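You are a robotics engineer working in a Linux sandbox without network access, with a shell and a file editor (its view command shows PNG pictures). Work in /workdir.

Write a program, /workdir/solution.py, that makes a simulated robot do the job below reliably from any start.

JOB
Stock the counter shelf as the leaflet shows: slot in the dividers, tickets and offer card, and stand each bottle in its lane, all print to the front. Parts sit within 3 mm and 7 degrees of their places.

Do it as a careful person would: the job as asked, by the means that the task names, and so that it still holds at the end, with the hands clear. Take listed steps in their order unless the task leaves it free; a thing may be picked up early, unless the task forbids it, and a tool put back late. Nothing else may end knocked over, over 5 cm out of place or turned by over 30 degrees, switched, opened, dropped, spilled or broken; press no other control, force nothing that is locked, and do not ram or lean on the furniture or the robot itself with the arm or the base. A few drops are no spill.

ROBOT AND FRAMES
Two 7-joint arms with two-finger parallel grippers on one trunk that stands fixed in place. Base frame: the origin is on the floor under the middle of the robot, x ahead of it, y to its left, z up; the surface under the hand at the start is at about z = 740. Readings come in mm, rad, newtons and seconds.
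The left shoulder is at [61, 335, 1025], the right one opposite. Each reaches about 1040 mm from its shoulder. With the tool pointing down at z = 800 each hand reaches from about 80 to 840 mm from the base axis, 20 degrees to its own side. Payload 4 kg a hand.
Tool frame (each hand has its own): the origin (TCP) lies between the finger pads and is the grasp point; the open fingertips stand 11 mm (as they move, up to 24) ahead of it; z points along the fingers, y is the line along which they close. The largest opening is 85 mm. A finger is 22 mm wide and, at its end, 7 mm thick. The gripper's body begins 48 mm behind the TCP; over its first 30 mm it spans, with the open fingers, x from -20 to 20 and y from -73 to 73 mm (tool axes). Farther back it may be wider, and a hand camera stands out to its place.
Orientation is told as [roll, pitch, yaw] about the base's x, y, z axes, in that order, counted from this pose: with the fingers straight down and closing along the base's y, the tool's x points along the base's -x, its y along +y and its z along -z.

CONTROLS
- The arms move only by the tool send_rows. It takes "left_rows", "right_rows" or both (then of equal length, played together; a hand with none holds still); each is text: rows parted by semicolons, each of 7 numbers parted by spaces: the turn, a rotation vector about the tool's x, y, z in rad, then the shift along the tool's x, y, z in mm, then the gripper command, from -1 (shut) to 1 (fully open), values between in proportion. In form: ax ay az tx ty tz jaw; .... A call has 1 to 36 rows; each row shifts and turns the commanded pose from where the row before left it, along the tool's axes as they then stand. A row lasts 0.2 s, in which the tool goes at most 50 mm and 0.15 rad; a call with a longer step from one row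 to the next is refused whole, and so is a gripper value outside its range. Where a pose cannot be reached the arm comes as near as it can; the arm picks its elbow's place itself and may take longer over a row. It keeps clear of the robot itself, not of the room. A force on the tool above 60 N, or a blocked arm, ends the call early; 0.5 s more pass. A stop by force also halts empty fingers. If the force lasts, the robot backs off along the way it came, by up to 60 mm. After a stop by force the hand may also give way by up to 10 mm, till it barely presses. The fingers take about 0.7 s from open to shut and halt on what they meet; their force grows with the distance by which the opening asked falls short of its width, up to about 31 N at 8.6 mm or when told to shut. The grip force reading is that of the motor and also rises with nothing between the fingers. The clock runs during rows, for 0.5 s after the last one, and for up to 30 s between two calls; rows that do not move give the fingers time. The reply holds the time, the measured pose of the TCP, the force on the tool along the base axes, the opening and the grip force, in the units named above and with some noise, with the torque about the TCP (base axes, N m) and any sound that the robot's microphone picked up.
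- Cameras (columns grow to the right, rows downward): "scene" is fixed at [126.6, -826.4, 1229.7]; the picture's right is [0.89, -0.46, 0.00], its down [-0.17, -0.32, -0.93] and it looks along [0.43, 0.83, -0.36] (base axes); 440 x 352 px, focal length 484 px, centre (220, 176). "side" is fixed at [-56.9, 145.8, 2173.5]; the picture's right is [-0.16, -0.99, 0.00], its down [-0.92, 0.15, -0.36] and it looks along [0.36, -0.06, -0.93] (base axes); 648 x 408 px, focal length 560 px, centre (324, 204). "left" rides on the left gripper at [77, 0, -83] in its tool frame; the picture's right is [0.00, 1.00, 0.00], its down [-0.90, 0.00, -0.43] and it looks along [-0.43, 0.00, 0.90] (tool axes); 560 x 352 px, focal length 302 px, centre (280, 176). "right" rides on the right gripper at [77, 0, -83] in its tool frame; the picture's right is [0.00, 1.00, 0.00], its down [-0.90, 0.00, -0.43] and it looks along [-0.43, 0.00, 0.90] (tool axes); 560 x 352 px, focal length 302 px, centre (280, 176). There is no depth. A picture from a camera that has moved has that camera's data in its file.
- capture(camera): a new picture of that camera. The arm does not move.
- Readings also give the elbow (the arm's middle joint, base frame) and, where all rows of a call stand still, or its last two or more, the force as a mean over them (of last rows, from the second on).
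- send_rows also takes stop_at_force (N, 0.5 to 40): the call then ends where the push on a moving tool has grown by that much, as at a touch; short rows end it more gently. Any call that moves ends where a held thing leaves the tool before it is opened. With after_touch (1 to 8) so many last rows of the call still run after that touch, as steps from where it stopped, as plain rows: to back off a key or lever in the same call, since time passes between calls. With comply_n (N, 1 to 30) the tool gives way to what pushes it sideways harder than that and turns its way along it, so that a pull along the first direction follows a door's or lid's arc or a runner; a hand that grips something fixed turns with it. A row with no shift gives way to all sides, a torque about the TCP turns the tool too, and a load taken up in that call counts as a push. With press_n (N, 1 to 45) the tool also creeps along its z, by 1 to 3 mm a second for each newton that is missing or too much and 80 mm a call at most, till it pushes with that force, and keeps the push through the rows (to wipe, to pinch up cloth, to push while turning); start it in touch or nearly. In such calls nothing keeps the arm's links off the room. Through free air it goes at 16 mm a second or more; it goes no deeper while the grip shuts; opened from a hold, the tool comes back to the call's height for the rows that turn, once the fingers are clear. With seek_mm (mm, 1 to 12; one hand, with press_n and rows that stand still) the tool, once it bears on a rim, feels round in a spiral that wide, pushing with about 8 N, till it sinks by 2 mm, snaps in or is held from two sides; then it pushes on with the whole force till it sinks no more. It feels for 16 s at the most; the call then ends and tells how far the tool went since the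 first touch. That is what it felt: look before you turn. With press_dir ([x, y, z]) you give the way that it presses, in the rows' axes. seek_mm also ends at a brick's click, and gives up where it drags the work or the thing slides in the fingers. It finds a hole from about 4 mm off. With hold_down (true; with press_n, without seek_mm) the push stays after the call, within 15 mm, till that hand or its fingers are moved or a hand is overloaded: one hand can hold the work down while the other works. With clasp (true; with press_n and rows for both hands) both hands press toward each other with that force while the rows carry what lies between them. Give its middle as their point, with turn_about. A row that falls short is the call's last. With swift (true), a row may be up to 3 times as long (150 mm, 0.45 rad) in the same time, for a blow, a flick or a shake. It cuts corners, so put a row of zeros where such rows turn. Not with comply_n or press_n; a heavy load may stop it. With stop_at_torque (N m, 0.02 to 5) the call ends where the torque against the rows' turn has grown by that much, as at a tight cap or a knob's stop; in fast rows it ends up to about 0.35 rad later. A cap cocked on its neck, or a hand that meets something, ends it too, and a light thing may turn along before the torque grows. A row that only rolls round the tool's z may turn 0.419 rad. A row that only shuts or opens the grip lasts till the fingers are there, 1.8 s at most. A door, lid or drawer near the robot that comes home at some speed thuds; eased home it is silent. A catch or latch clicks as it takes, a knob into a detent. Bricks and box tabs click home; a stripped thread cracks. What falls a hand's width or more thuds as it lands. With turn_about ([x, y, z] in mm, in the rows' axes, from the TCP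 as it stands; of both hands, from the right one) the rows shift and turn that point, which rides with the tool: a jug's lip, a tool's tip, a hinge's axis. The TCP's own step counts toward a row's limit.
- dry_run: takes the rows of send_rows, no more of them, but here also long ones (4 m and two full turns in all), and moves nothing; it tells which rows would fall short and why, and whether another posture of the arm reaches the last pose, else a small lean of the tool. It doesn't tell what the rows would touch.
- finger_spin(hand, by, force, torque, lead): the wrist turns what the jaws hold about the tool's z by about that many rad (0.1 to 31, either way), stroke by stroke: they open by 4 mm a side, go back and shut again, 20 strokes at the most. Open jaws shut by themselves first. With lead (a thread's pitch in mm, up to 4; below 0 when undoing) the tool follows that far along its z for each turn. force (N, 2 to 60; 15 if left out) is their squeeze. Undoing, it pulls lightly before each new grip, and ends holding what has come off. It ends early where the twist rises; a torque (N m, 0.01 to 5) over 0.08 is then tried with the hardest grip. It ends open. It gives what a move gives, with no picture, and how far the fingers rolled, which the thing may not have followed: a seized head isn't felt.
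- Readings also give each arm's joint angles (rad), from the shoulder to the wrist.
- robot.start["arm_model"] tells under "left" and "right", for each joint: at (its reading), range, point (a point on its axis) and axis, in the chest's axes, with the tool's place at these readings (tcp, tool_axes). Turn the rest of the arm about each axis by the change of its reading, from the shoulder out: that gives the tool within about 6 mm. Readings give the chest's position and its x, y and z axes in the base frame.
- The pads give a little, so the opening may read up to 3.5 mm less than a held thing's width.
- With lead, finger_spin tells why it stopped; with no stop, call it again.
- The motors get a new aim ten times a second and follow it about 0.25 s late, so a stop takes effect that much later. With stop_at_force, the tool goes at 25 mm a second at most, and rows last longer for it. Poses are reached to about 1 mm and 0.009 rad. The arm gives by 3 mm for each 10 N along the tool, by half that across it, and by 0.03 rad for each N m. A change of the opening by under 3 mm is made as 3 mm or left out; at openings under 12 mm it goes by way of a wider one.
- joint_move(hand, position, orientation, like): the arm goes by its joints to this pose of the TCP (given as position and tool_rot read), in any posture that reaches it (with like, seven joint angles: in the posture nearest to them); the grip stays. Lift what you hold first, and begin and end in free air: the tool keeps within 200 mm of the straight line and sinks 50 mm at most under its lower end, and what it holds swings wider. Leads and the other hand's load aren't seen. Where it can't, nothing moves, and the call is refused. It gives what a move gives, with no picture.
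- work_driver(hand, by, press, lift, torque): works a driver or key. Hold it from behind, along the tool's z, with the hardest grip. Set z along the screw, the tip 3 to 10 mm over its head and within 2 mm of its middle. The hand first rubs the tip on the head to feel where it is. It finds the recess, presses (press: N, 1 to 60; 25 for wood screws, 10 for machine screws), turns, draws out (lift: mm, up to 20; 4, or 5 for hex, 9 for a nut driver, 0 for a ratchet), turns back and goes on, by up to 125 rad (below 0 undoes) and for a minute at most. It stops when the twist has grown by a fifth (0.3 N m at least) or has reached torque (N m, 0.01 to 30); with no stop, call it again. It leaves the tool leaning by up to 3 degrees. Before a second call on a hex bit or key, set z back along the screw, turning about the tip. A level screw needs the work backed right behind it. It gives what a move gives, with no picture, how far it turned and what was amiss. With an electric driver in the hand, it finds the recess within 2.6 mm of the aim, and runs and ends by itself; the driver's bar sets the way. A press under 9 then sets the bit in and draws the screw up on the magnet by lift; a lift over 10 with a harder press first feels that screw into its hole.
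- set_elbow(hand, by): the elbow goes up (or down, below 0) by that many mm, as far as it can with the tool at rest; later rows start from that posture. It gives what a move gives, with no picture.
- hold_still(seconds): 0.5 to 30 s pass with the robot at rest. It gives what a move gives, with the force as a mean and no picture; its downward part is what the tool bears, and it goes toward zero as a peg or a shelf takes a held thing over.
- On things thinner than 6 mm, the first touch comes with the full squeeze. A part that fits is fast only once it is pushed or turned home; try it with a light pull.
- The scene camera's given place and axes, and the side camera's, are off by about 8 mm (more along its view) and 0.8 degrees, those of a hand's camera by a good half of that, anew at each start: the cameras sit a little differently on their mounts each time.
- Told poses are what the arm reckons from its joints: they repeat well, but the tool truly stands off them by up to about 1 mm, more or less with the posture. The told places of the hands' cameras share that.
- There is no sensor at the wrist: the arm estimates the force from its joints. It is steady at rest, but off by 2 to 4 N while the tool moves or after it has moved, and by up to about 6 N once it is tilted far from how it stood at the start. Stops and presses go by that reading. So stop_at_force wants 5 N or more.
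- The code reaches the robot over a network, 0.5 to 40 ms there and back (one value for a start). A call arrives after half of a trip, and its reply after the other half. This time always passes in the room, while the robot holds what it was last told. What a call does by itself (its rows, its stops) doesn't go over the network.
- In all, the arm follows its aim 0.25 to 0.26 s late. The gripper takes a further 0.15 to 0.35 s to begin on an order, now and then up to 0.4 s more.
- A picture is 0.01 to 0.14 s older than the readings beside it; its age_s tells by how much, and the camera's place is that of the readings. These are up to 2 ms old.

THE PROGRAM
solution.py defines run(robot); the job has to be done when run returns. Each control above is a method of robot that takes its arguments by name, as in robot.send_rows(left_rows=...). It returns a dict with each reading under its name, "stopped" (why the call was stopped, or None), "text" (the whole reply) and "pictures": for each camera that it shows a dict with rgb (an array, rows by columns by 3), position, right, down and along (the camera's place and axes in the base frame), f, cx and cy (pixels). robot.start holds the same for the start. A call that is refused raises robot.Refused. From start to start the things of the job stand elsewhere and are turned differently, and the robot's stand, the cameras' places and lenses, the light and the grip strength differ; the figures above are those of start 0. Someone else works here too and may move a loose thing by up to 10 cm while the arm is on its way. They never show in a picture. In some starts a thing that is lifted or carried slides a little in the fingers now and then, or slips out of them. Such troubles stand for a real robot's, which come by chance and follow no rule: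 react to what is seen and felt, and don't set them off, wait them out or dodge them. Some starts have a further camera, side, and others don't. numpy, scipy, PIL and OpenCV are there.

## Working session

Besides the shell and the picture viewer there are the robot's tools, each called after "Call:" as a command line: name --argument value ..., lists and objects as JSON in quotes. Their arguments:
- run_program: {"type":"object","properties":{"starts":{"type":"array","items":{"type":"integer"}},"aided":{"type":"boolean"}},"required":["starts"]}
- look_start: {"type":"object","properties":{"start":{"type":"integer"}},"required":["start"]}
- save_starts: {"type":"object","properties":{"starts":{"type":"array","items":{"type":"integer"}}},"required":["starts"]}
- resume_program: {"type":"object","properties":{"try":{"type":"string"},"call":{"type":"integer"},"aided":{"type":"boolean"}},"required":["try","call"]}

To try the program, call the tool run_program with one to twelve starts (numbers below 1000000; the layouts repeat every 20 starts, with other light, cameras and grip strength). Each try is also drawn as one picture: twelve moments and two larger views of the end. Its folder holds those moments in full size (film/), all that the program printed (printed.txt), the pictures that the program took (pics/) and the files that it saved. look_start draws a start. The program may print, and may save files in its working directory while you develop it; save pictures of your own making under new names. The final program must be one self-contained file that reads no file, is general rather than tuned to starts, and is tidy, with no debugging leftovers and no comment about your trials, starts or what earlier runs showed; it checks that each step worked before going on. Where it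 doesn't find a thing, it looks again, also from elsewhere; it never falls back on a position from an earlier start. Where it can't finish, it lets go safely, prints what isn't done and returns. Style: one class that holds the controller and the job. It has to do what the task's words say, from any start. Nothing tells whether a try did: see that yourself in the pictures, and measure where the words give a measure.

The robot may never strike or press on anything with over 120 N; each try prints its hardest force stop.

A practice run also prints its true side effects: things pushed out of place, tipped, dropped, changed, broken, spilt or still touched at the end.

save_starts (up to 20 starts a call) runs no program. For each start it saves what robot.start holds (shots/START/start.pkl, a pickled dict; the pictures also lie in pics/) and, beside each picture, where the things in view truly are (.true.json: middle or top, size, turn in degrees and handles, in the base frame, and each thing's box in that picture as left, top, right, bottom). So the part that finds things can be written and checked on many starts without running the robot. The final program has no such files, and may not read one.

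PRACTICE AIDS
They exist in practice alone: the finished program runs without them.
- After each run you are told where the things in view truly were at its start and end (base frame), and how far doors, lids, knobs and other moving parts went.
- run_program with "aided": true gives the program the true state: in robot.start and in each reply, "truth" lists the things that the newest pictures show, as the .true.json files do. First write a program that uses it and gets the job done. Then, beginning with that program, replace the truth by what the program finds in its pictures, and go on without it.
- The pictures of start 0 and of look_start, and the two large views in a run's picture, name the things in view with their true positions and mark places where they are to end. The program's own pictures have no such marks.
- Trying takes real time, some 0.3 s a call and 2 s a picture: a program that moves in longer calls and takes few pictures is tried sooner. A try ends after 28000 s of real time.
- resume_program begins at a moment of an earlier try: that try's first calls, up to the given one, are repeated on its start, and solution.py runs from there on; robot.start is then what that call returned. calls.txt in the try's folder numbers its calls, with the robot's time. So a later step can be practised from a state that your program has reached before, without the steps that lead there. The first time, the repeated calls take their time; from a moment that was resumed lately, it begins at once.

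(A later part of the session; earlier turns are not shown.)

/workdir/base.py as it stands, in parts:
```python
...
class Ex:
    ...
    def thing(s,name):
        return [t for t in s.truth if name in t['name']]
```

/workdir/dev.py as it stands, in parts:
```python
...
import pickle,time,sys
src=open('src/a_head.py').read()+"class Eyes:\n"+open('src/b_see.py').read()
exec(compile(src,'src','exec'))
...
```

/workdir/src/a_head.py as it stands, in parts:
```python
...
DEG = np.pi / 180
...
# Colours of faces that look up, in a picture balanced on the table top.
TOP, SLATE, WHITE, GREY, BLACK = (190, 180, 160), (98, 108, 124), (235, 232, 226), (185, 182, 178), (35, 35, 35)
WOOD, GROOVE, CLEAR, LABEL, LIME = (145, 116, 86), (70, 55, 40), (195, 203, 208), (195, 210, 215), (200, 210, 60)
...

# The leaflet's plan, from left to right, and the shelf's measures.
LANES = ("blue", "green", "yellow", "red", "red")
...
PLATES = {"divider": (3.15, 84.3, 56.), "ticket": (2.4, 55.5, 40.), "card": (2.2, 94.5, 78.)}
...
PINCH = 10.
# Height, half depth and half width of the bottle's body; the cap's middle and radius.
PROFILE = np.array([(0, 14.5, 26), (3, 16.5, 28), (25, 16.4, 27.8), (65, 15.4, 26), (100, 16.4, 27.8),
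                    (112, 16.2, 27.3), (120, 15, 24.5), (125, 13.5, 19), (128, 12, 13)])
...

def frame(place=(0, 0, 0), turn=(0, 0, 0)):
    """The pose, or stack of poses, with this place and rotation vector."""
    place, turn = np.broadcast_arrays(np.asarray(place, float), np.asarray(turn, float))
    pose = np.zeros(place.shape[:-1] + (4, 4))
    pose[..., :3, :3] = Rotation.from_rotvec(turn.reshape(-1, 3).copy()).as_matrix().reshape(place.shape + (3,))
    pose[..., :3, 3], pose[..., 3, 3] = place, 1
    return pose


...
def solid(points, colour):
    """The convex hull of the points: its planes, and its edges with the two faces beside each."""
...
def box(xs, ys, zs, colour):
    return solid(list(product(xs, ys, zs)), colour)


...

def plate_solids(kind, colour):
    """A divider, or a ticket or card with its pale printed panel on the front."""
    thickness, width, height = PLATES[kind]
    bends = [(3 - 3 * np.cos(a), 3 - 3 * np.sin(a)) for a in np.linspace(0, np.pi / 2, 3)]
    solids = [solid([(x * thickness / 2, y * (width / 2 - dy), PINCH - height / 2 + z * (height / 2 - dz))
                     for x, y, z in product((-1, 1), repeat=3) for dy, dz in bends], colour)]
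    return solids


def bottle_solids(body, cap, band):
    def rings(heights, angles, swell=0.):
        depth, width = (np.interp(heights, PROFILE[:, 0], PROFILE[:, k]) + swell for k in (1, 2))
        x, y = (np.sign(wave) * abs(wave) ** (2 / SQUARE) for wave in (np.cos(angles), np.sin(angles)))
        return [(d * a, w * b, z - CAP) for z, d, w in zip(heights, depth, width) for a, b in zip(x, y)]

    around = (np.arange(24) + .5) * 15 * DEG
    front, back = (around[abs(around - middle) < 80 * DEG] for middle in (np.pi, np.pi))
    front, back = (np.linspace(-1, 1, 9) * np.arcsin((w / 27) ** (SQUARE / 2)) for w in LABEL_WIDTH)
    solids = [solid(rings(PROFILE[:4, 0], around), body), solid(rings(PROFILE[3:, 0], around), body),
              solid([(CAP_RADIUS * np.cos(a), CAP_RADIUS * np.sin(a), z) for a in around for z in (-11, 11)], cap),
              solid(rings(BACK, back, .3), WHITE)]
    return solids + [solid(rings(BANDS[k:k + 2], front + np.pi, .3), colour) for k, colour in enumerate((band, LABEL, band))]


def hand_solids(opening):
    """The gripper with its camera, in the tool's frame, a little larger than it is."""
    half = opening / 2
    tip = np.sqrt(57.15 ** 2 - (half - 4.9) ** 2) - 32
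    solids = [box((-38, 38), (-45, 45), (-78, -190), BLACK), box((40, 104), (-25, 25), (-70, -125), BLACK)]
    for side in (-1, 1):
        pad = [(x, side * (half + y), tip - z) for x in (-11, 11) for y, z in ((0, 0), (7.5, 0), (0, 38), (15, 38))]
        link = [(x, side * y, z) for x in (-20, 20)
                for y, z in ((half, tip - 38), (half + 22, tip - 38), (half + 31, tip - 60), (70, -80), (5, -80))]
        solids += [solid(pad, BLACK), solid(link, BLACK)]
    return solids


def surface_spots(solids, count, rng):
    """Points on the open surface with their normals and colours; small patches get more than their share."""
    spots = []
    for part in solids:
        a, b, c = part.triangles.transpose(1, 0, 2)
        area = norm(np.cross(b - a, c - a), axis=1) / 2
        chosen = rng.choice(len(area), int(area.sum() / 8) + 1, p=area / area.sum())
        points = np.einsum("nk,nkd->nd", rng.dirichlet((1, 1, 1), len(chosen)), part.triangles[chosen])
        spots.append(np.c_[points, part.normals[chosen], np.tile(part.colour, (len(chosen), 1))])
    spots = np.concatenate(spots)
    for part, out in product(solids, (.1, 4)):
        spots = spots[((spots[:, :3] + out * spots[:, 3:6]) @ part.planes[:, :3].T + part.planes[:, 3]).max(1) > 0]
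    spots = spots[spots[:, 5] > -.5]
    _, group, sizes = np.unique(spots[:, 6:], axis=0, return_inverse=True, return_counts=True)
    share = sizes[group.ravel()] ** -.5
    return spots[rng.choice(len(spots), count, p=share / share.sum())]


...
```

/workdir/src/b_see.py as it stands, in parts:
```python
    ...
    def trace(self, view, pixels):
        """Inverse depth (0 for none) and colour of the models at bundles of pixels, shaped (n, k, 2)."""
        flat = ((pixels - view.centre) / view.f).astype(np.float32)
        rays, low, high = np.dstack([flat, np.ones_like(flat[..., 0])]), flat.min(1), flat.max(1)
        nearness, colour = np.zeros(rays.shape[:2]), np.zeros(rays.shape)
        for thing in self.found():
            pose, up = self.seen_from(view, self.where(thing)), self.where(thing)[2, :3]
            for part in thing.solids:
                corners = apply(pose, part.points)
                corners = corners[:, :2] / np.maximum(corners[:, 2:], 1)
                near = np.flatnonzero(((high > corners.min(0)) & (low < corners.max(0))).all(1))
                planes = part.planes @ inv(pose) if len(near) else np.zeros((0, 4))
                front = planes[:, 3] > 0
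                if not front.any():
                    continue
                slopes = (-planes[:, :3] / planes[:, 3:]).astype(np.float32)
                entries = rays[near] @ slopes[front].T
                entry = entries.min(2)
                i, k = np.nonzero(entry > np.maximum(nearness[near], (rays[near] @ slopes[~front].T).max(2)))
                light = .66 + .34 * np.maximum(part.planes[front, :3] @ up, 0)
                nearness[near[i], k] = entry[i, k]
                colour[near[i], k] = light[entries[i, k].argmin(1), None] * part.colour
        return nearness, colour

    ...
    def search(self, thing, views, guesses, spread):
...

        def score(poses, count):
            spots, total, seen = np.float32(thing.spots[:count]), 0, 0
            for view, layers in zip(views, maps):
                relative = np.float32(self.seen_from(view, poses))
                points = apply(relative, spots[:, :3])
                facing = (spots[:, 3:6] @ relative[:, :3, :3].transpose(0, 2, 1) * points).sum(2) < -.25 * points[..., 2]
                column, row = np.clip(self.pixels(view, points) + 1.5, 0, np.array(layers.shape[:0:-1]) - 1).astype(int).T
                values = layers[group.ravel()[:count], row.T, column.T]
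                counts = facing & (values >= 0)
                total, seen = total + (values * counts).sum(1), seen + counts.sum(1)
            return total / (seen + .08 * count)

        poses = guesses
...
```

View /workdir/tmp/m.png

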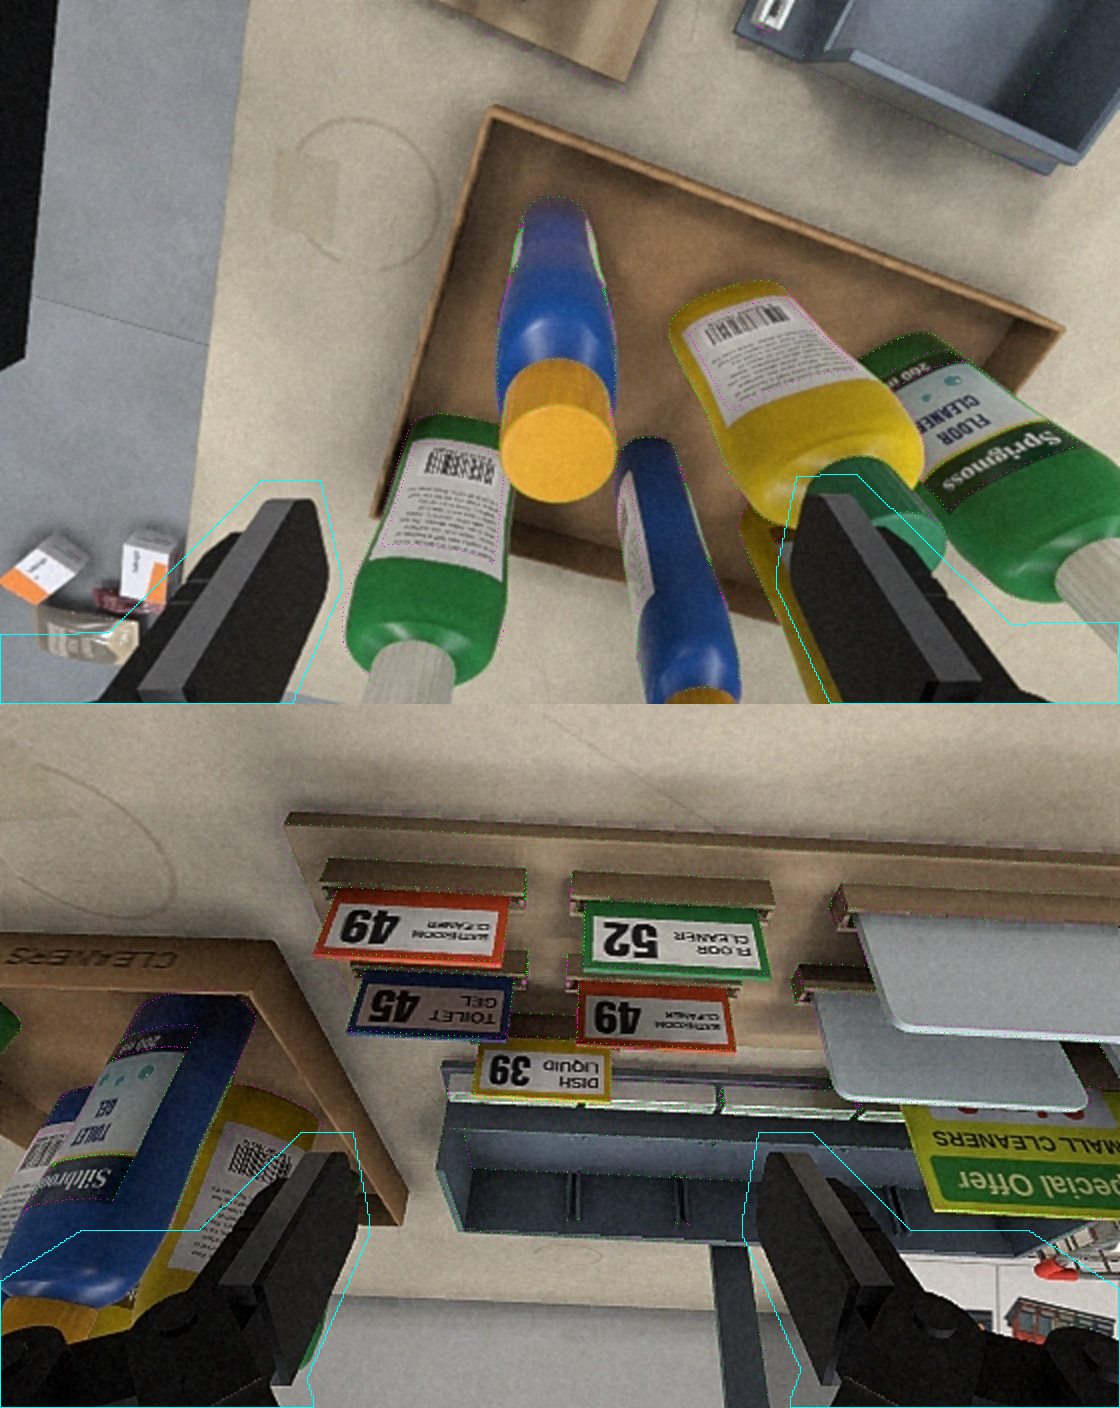

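```bash
cd /workdir && python - <<'E'
import re
s=open('src/a_head.py').read()
a=s.index("TOP, SLATE"); b=s.index("# The leaflet's plan")
s=s[:a]+'''TOP, SLATE, WHITE, GREY, BLACK = (190, 180, 160), (84, 93, 105), (230, 228, 222), (150, 150, 148), (35, 35, 35)
WOOD, GROOVE, CLEAR, LABEL, LIME = (122, 100, 76), (70, 57, 42), (200, 209, 213), (195, 207, 210), (195, 200, 60)
# Body, cap and label band of each product; its ticket has the body's colour.
PRODUCTS = {"blue": ((50, 78, 142), (222, 162, 52), (55, 60, 85)),
            "green": ((54, 128, 65), WHITE, (62, 78, 45)),
            "yellow": ((200, 167, 38), (64, 134, 94), (122, 96, 55)),
            "red": ((205, 82, 52), WHITE, (58, 85, 93))}

'''+s[b:]
a=s.index("PROFILE = "); b=s.index("def frame")
s=s[:a]+'''PROFILE = np.array([(0, 15, 26), (3, 16.6, 28), (25, 16.4, 27.7), (65, 15.4, 26.3), (100, 16.4, 27.3),
                    (112, 16.1, 26.3), (120, 15.1, 24.4), (124.5, 13.8, 19.8), (127, 12.6, 14)])
CAP, CAP_RADIUS = 139., 12.8


'''+s[b:]
a=s.index("def plate_solids"); b=s.index("def surface_spots")
s=s[:a]+'''def plate_solids(kind, colour):
    """A divider with its round corners, or a ticket or card with the panel printed on its front."""
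    thickness, width, height = PLATES[kind]
    radius = 4 if kind == "divider" else 0
    bends = {(radius * (1 - np.cos(a)), radius * (1 - np.sin(a))) for a in (0, np.pi / 4, np.pi / 2)}
    solids = [solid([(x * thickness / 2, y * (width / 2 - dy), PINCH - height / 2 + z * (height / 2 - dz))
                     for x, y, z in product((-1, 1), repeat=3) for dy, dz in bends], colour)]
    if kind != "divider":
        half, top, bottom, ink = (25, 3, 28, (205, 203, 198)) if kind == "ticket" else (44, 3, 22, (75, 145, 65))
        solids.append(box((-thickness / 2 - .15, 0), (-half, half), (PINCH - bottom, PINCH - top), ink))
    return solids


def bottle_solids(body, cap, band):
    """The two halves of the waisted body, the cap, the plain back label and the banded front label."""
    def rings(heights, angles, swell=0.):
        depth, width = (np.interp(heights, PROFILE[:, 0], PROFILE[:, k]) + swell for k in (1, 2))
        x, y = (np.sign(wave) * abs(wave) ** .77 for wave in (np.cos(angles), np.sin(angles)))
        return [(d * a, w * b, z - CAP) for z, d, w in zip(heights, depth, width) for a, b in zip(x, y)]

    around, label = (np.arange(24) + .5) * 15 * DEG, np.linspace(-52, 52, 9) * DEG
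    return [solid(rings(PROFILE[:4, 0], around), body), solid(rings(PROFILE[3:, 0], around), body),
            solid([(CAP_RADIUS * np.cos(a), CAP_RADIUS * np.sin(a), z) for a in around for z in (-12, 11)], cap),
            solid(rings((24, 65), label, .3), WHITE), solid(rings((65, 97.5), label, .3), WHITE),
            *(solid(rings(heights, label + np.pi, .3), colour)
              for heights, colour in (((24, 35), band), ((35, 80), LABEL), ((80, 97.5), band)))]


def fingertip(opening):
    """How far the fingertips stand ahead of the TCP."""
    return np.sqrt(57.15 ** 2 - (opening / 2 - 4.9) ** 2) - 32


def hand_solids(opening):
    """The gripper with its camera, in the tool's frame."""
    half, tip = opening / 2, fingertip(opening)
    solids = [box((-38, 38), (-45, 45), (-78, -190), BLACK), box((40, 104), (-25, 25), (-70, -125), BLACK)]
    for side, (width, section) in product((-1, 1), (
            (11, ((half, tip), (half + 7.5, tip), (half, tip - 38), (half + 14, tip - 38))),
            (14, ((half, tip - 38), (half + 15, tip - 38), (half + 31, tip - 60), (half, tip - 60))),
            (20, ((half - 2, tip - 50), (half + 16, tip - 50), (half + 31, tip - 62), (half / 3 + 58, -80), (5, -80))))):
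        solids.append(solid([(x, side * y, z) for x in (-width, width) for y, z in section], BLACK))
    return solids


'''+s[b:]
open('src/a_head.py','w').write(s)
s=open('src/b_see.py').read()
s=s.replace("light = .66 + .34 *","light = .6 + .4 *")
s=s.replace('''        def score(poses, count):
            spots, total, seen = np.float32(thing.spots[:count]), 0, 0
''','''        def score(poses, count):
            spots, total, seen = np.float32(thing.spots[:count]), 0, 0
            members = np.float32(group.ravel()[:count, None] == np.arange(len(colours)))
''').replace('''                total, seen = total + (values * counts).sum(1), seen + counts.sum(1)
            return total / (seen + .08 * count)
''','''                total, seen = total + values * counts @ members, seen + counts @ members
            agreement = np.log(.03 + total / (seen + 1e-6))
            return np.exp(((agreement * seen).sum(1) - .2 * count) / (seen.sum(1) + .07 * count))
''')
open('src/b_see.py','w').write(s)
E
python t2.py | tail -1 | tr ';' '\n' | awk '{v=$3+0; if (v>0.45||v<-0.45) printf "%s;",$0}'; echo
sed -i "s/^e.hands\['right'\].gain=.*/for h in e.hands.values(): h.gain=np.float32([190\/167,180\/155,160\/133])/; s/^pickle.dump.*//; s/^mont.*/mont([show(e,setview(e,S[i]),z=1,mask=True) for i in (24,26,27,29)],2,1,'tmp\/m.png')/" t1.py; python t1.py | tail -12
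```

```text
 x 90: 0.6 (1023); yB 60: 0.6 (221); yB 70: 0.7 (231); yB 80: 0.8 (146); yB 90: 0.7 (131); yF 110: -0.5 (119); zS 0: 0.7 (27);
shelf [0.45 0.45 0.44] [501.4  19.7 740.3] yaw 5.2 tilt 0.3 -> [503.1  22.8 739.2] yaw 3.4 tilt 0.1 (array([548., 712., 510.]), array([760, 858, 580])) 0.7 0.3
rack [0.43 0.43 0.42] [342.7   3.8 740.7] yaw 3.1 tilt 0.1 -> [350.4  -0.8 738.9] yaw 3.0 tilt 0.1 (array([610., 454., 170.]), array([1359, 1289,  350])) 0.7 0.4
blue [0.47 0.47 0.47] [ 508.8 -351.   883.2] yaw -146.2 tilt 0.1 -> [ 507.  -351.8  882. ] yaw -155.5 tilt 0.0 (array([199., 243., 276.]), array([222, 260, 332])) 0.7 0.2
green [0.58 0.58 0.57] [ 413.  -369.8  882.4] yaw 104.3 tilt 0.4 -> [ 412.8 -369.1  882.3] yaw 101.9 tilt 0.1 (array([205., 186., 172.]), array([242, 264, 186])) 0.7 0.2
yellow [0.48 0.48 0.47] [ 499.2 -256.6  883.5] yaw 133.4 tilt 0.3 -> [ 499.4 -255.9  882.3] yaw 135.0 tilt 0.2 (array([171., 175., 246.]), array([242, 283, 310])) 0.7 0.2
blue [0.46 0.46 0.46] [ 413.  -263.3  882.9] yaw 23.6 tilt 0.1 -> [ 414.3 -262.7  882.1] yaw 24.4 tilt 0.1 (array([249., 158., 172.]), array([310, 259, 190])) 0.7 0.2
green [0.49 0.48 0.48] [ 585.6 -249.8  883.3] yaw -35.8 tilt 0.3 -> [ 584.3 -249.1  881.7] yaw -31.1 tilt 0.1 (array([191., 276., 228.]), array([217, 331, 273])) 0.7 0.2
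yellow [0.45 0.45 0.45] [ 590.  -344.6  883. ] yaw -73.3 tilt 0.4 -> [ 591.5 -344.9  882.1] yaw -74.8 tilt 0.3 (array([181., 241., 232.]), array([213, 272, 299])) 0.8 0.2
red [0.47 0.45 0.45] [385.1 408.6 761.3] yaw 94.0 tilt 89.9 -> [384.6 408.3 760.9] yaw 94.5 tilt 89.9 (array([163., 270.]), array([257, 333])) 0.5 0.1
red [0.47 0.47 0.45] [317.3 274.5 761.6] yaw -83.2 tilt 90.1 -> [313.7 274.1 760.6] yaw -85.6 tilt 90.1 (array([267., 267.]), array([285, 287])) 0.5 0.1
red [0.43 0.43 0.37] [556.6 291.5 761.2] yaw -86.1 tilt 89.8 -> [557.1 293.  760.8] yaw -85.8 tilt 89.8 (array([175., 232.]), array([199, 284])) 0.5 0.1
red [0.44 0.44 0.44] [477.4 285.5 760.3] yaw -85.3 tilt 90.0 -> [476.5 286.8 760.6] yaw -85.5 tilt 90.0 (array([153., 295.]), array([233, 329])) 0.5 0.1
```

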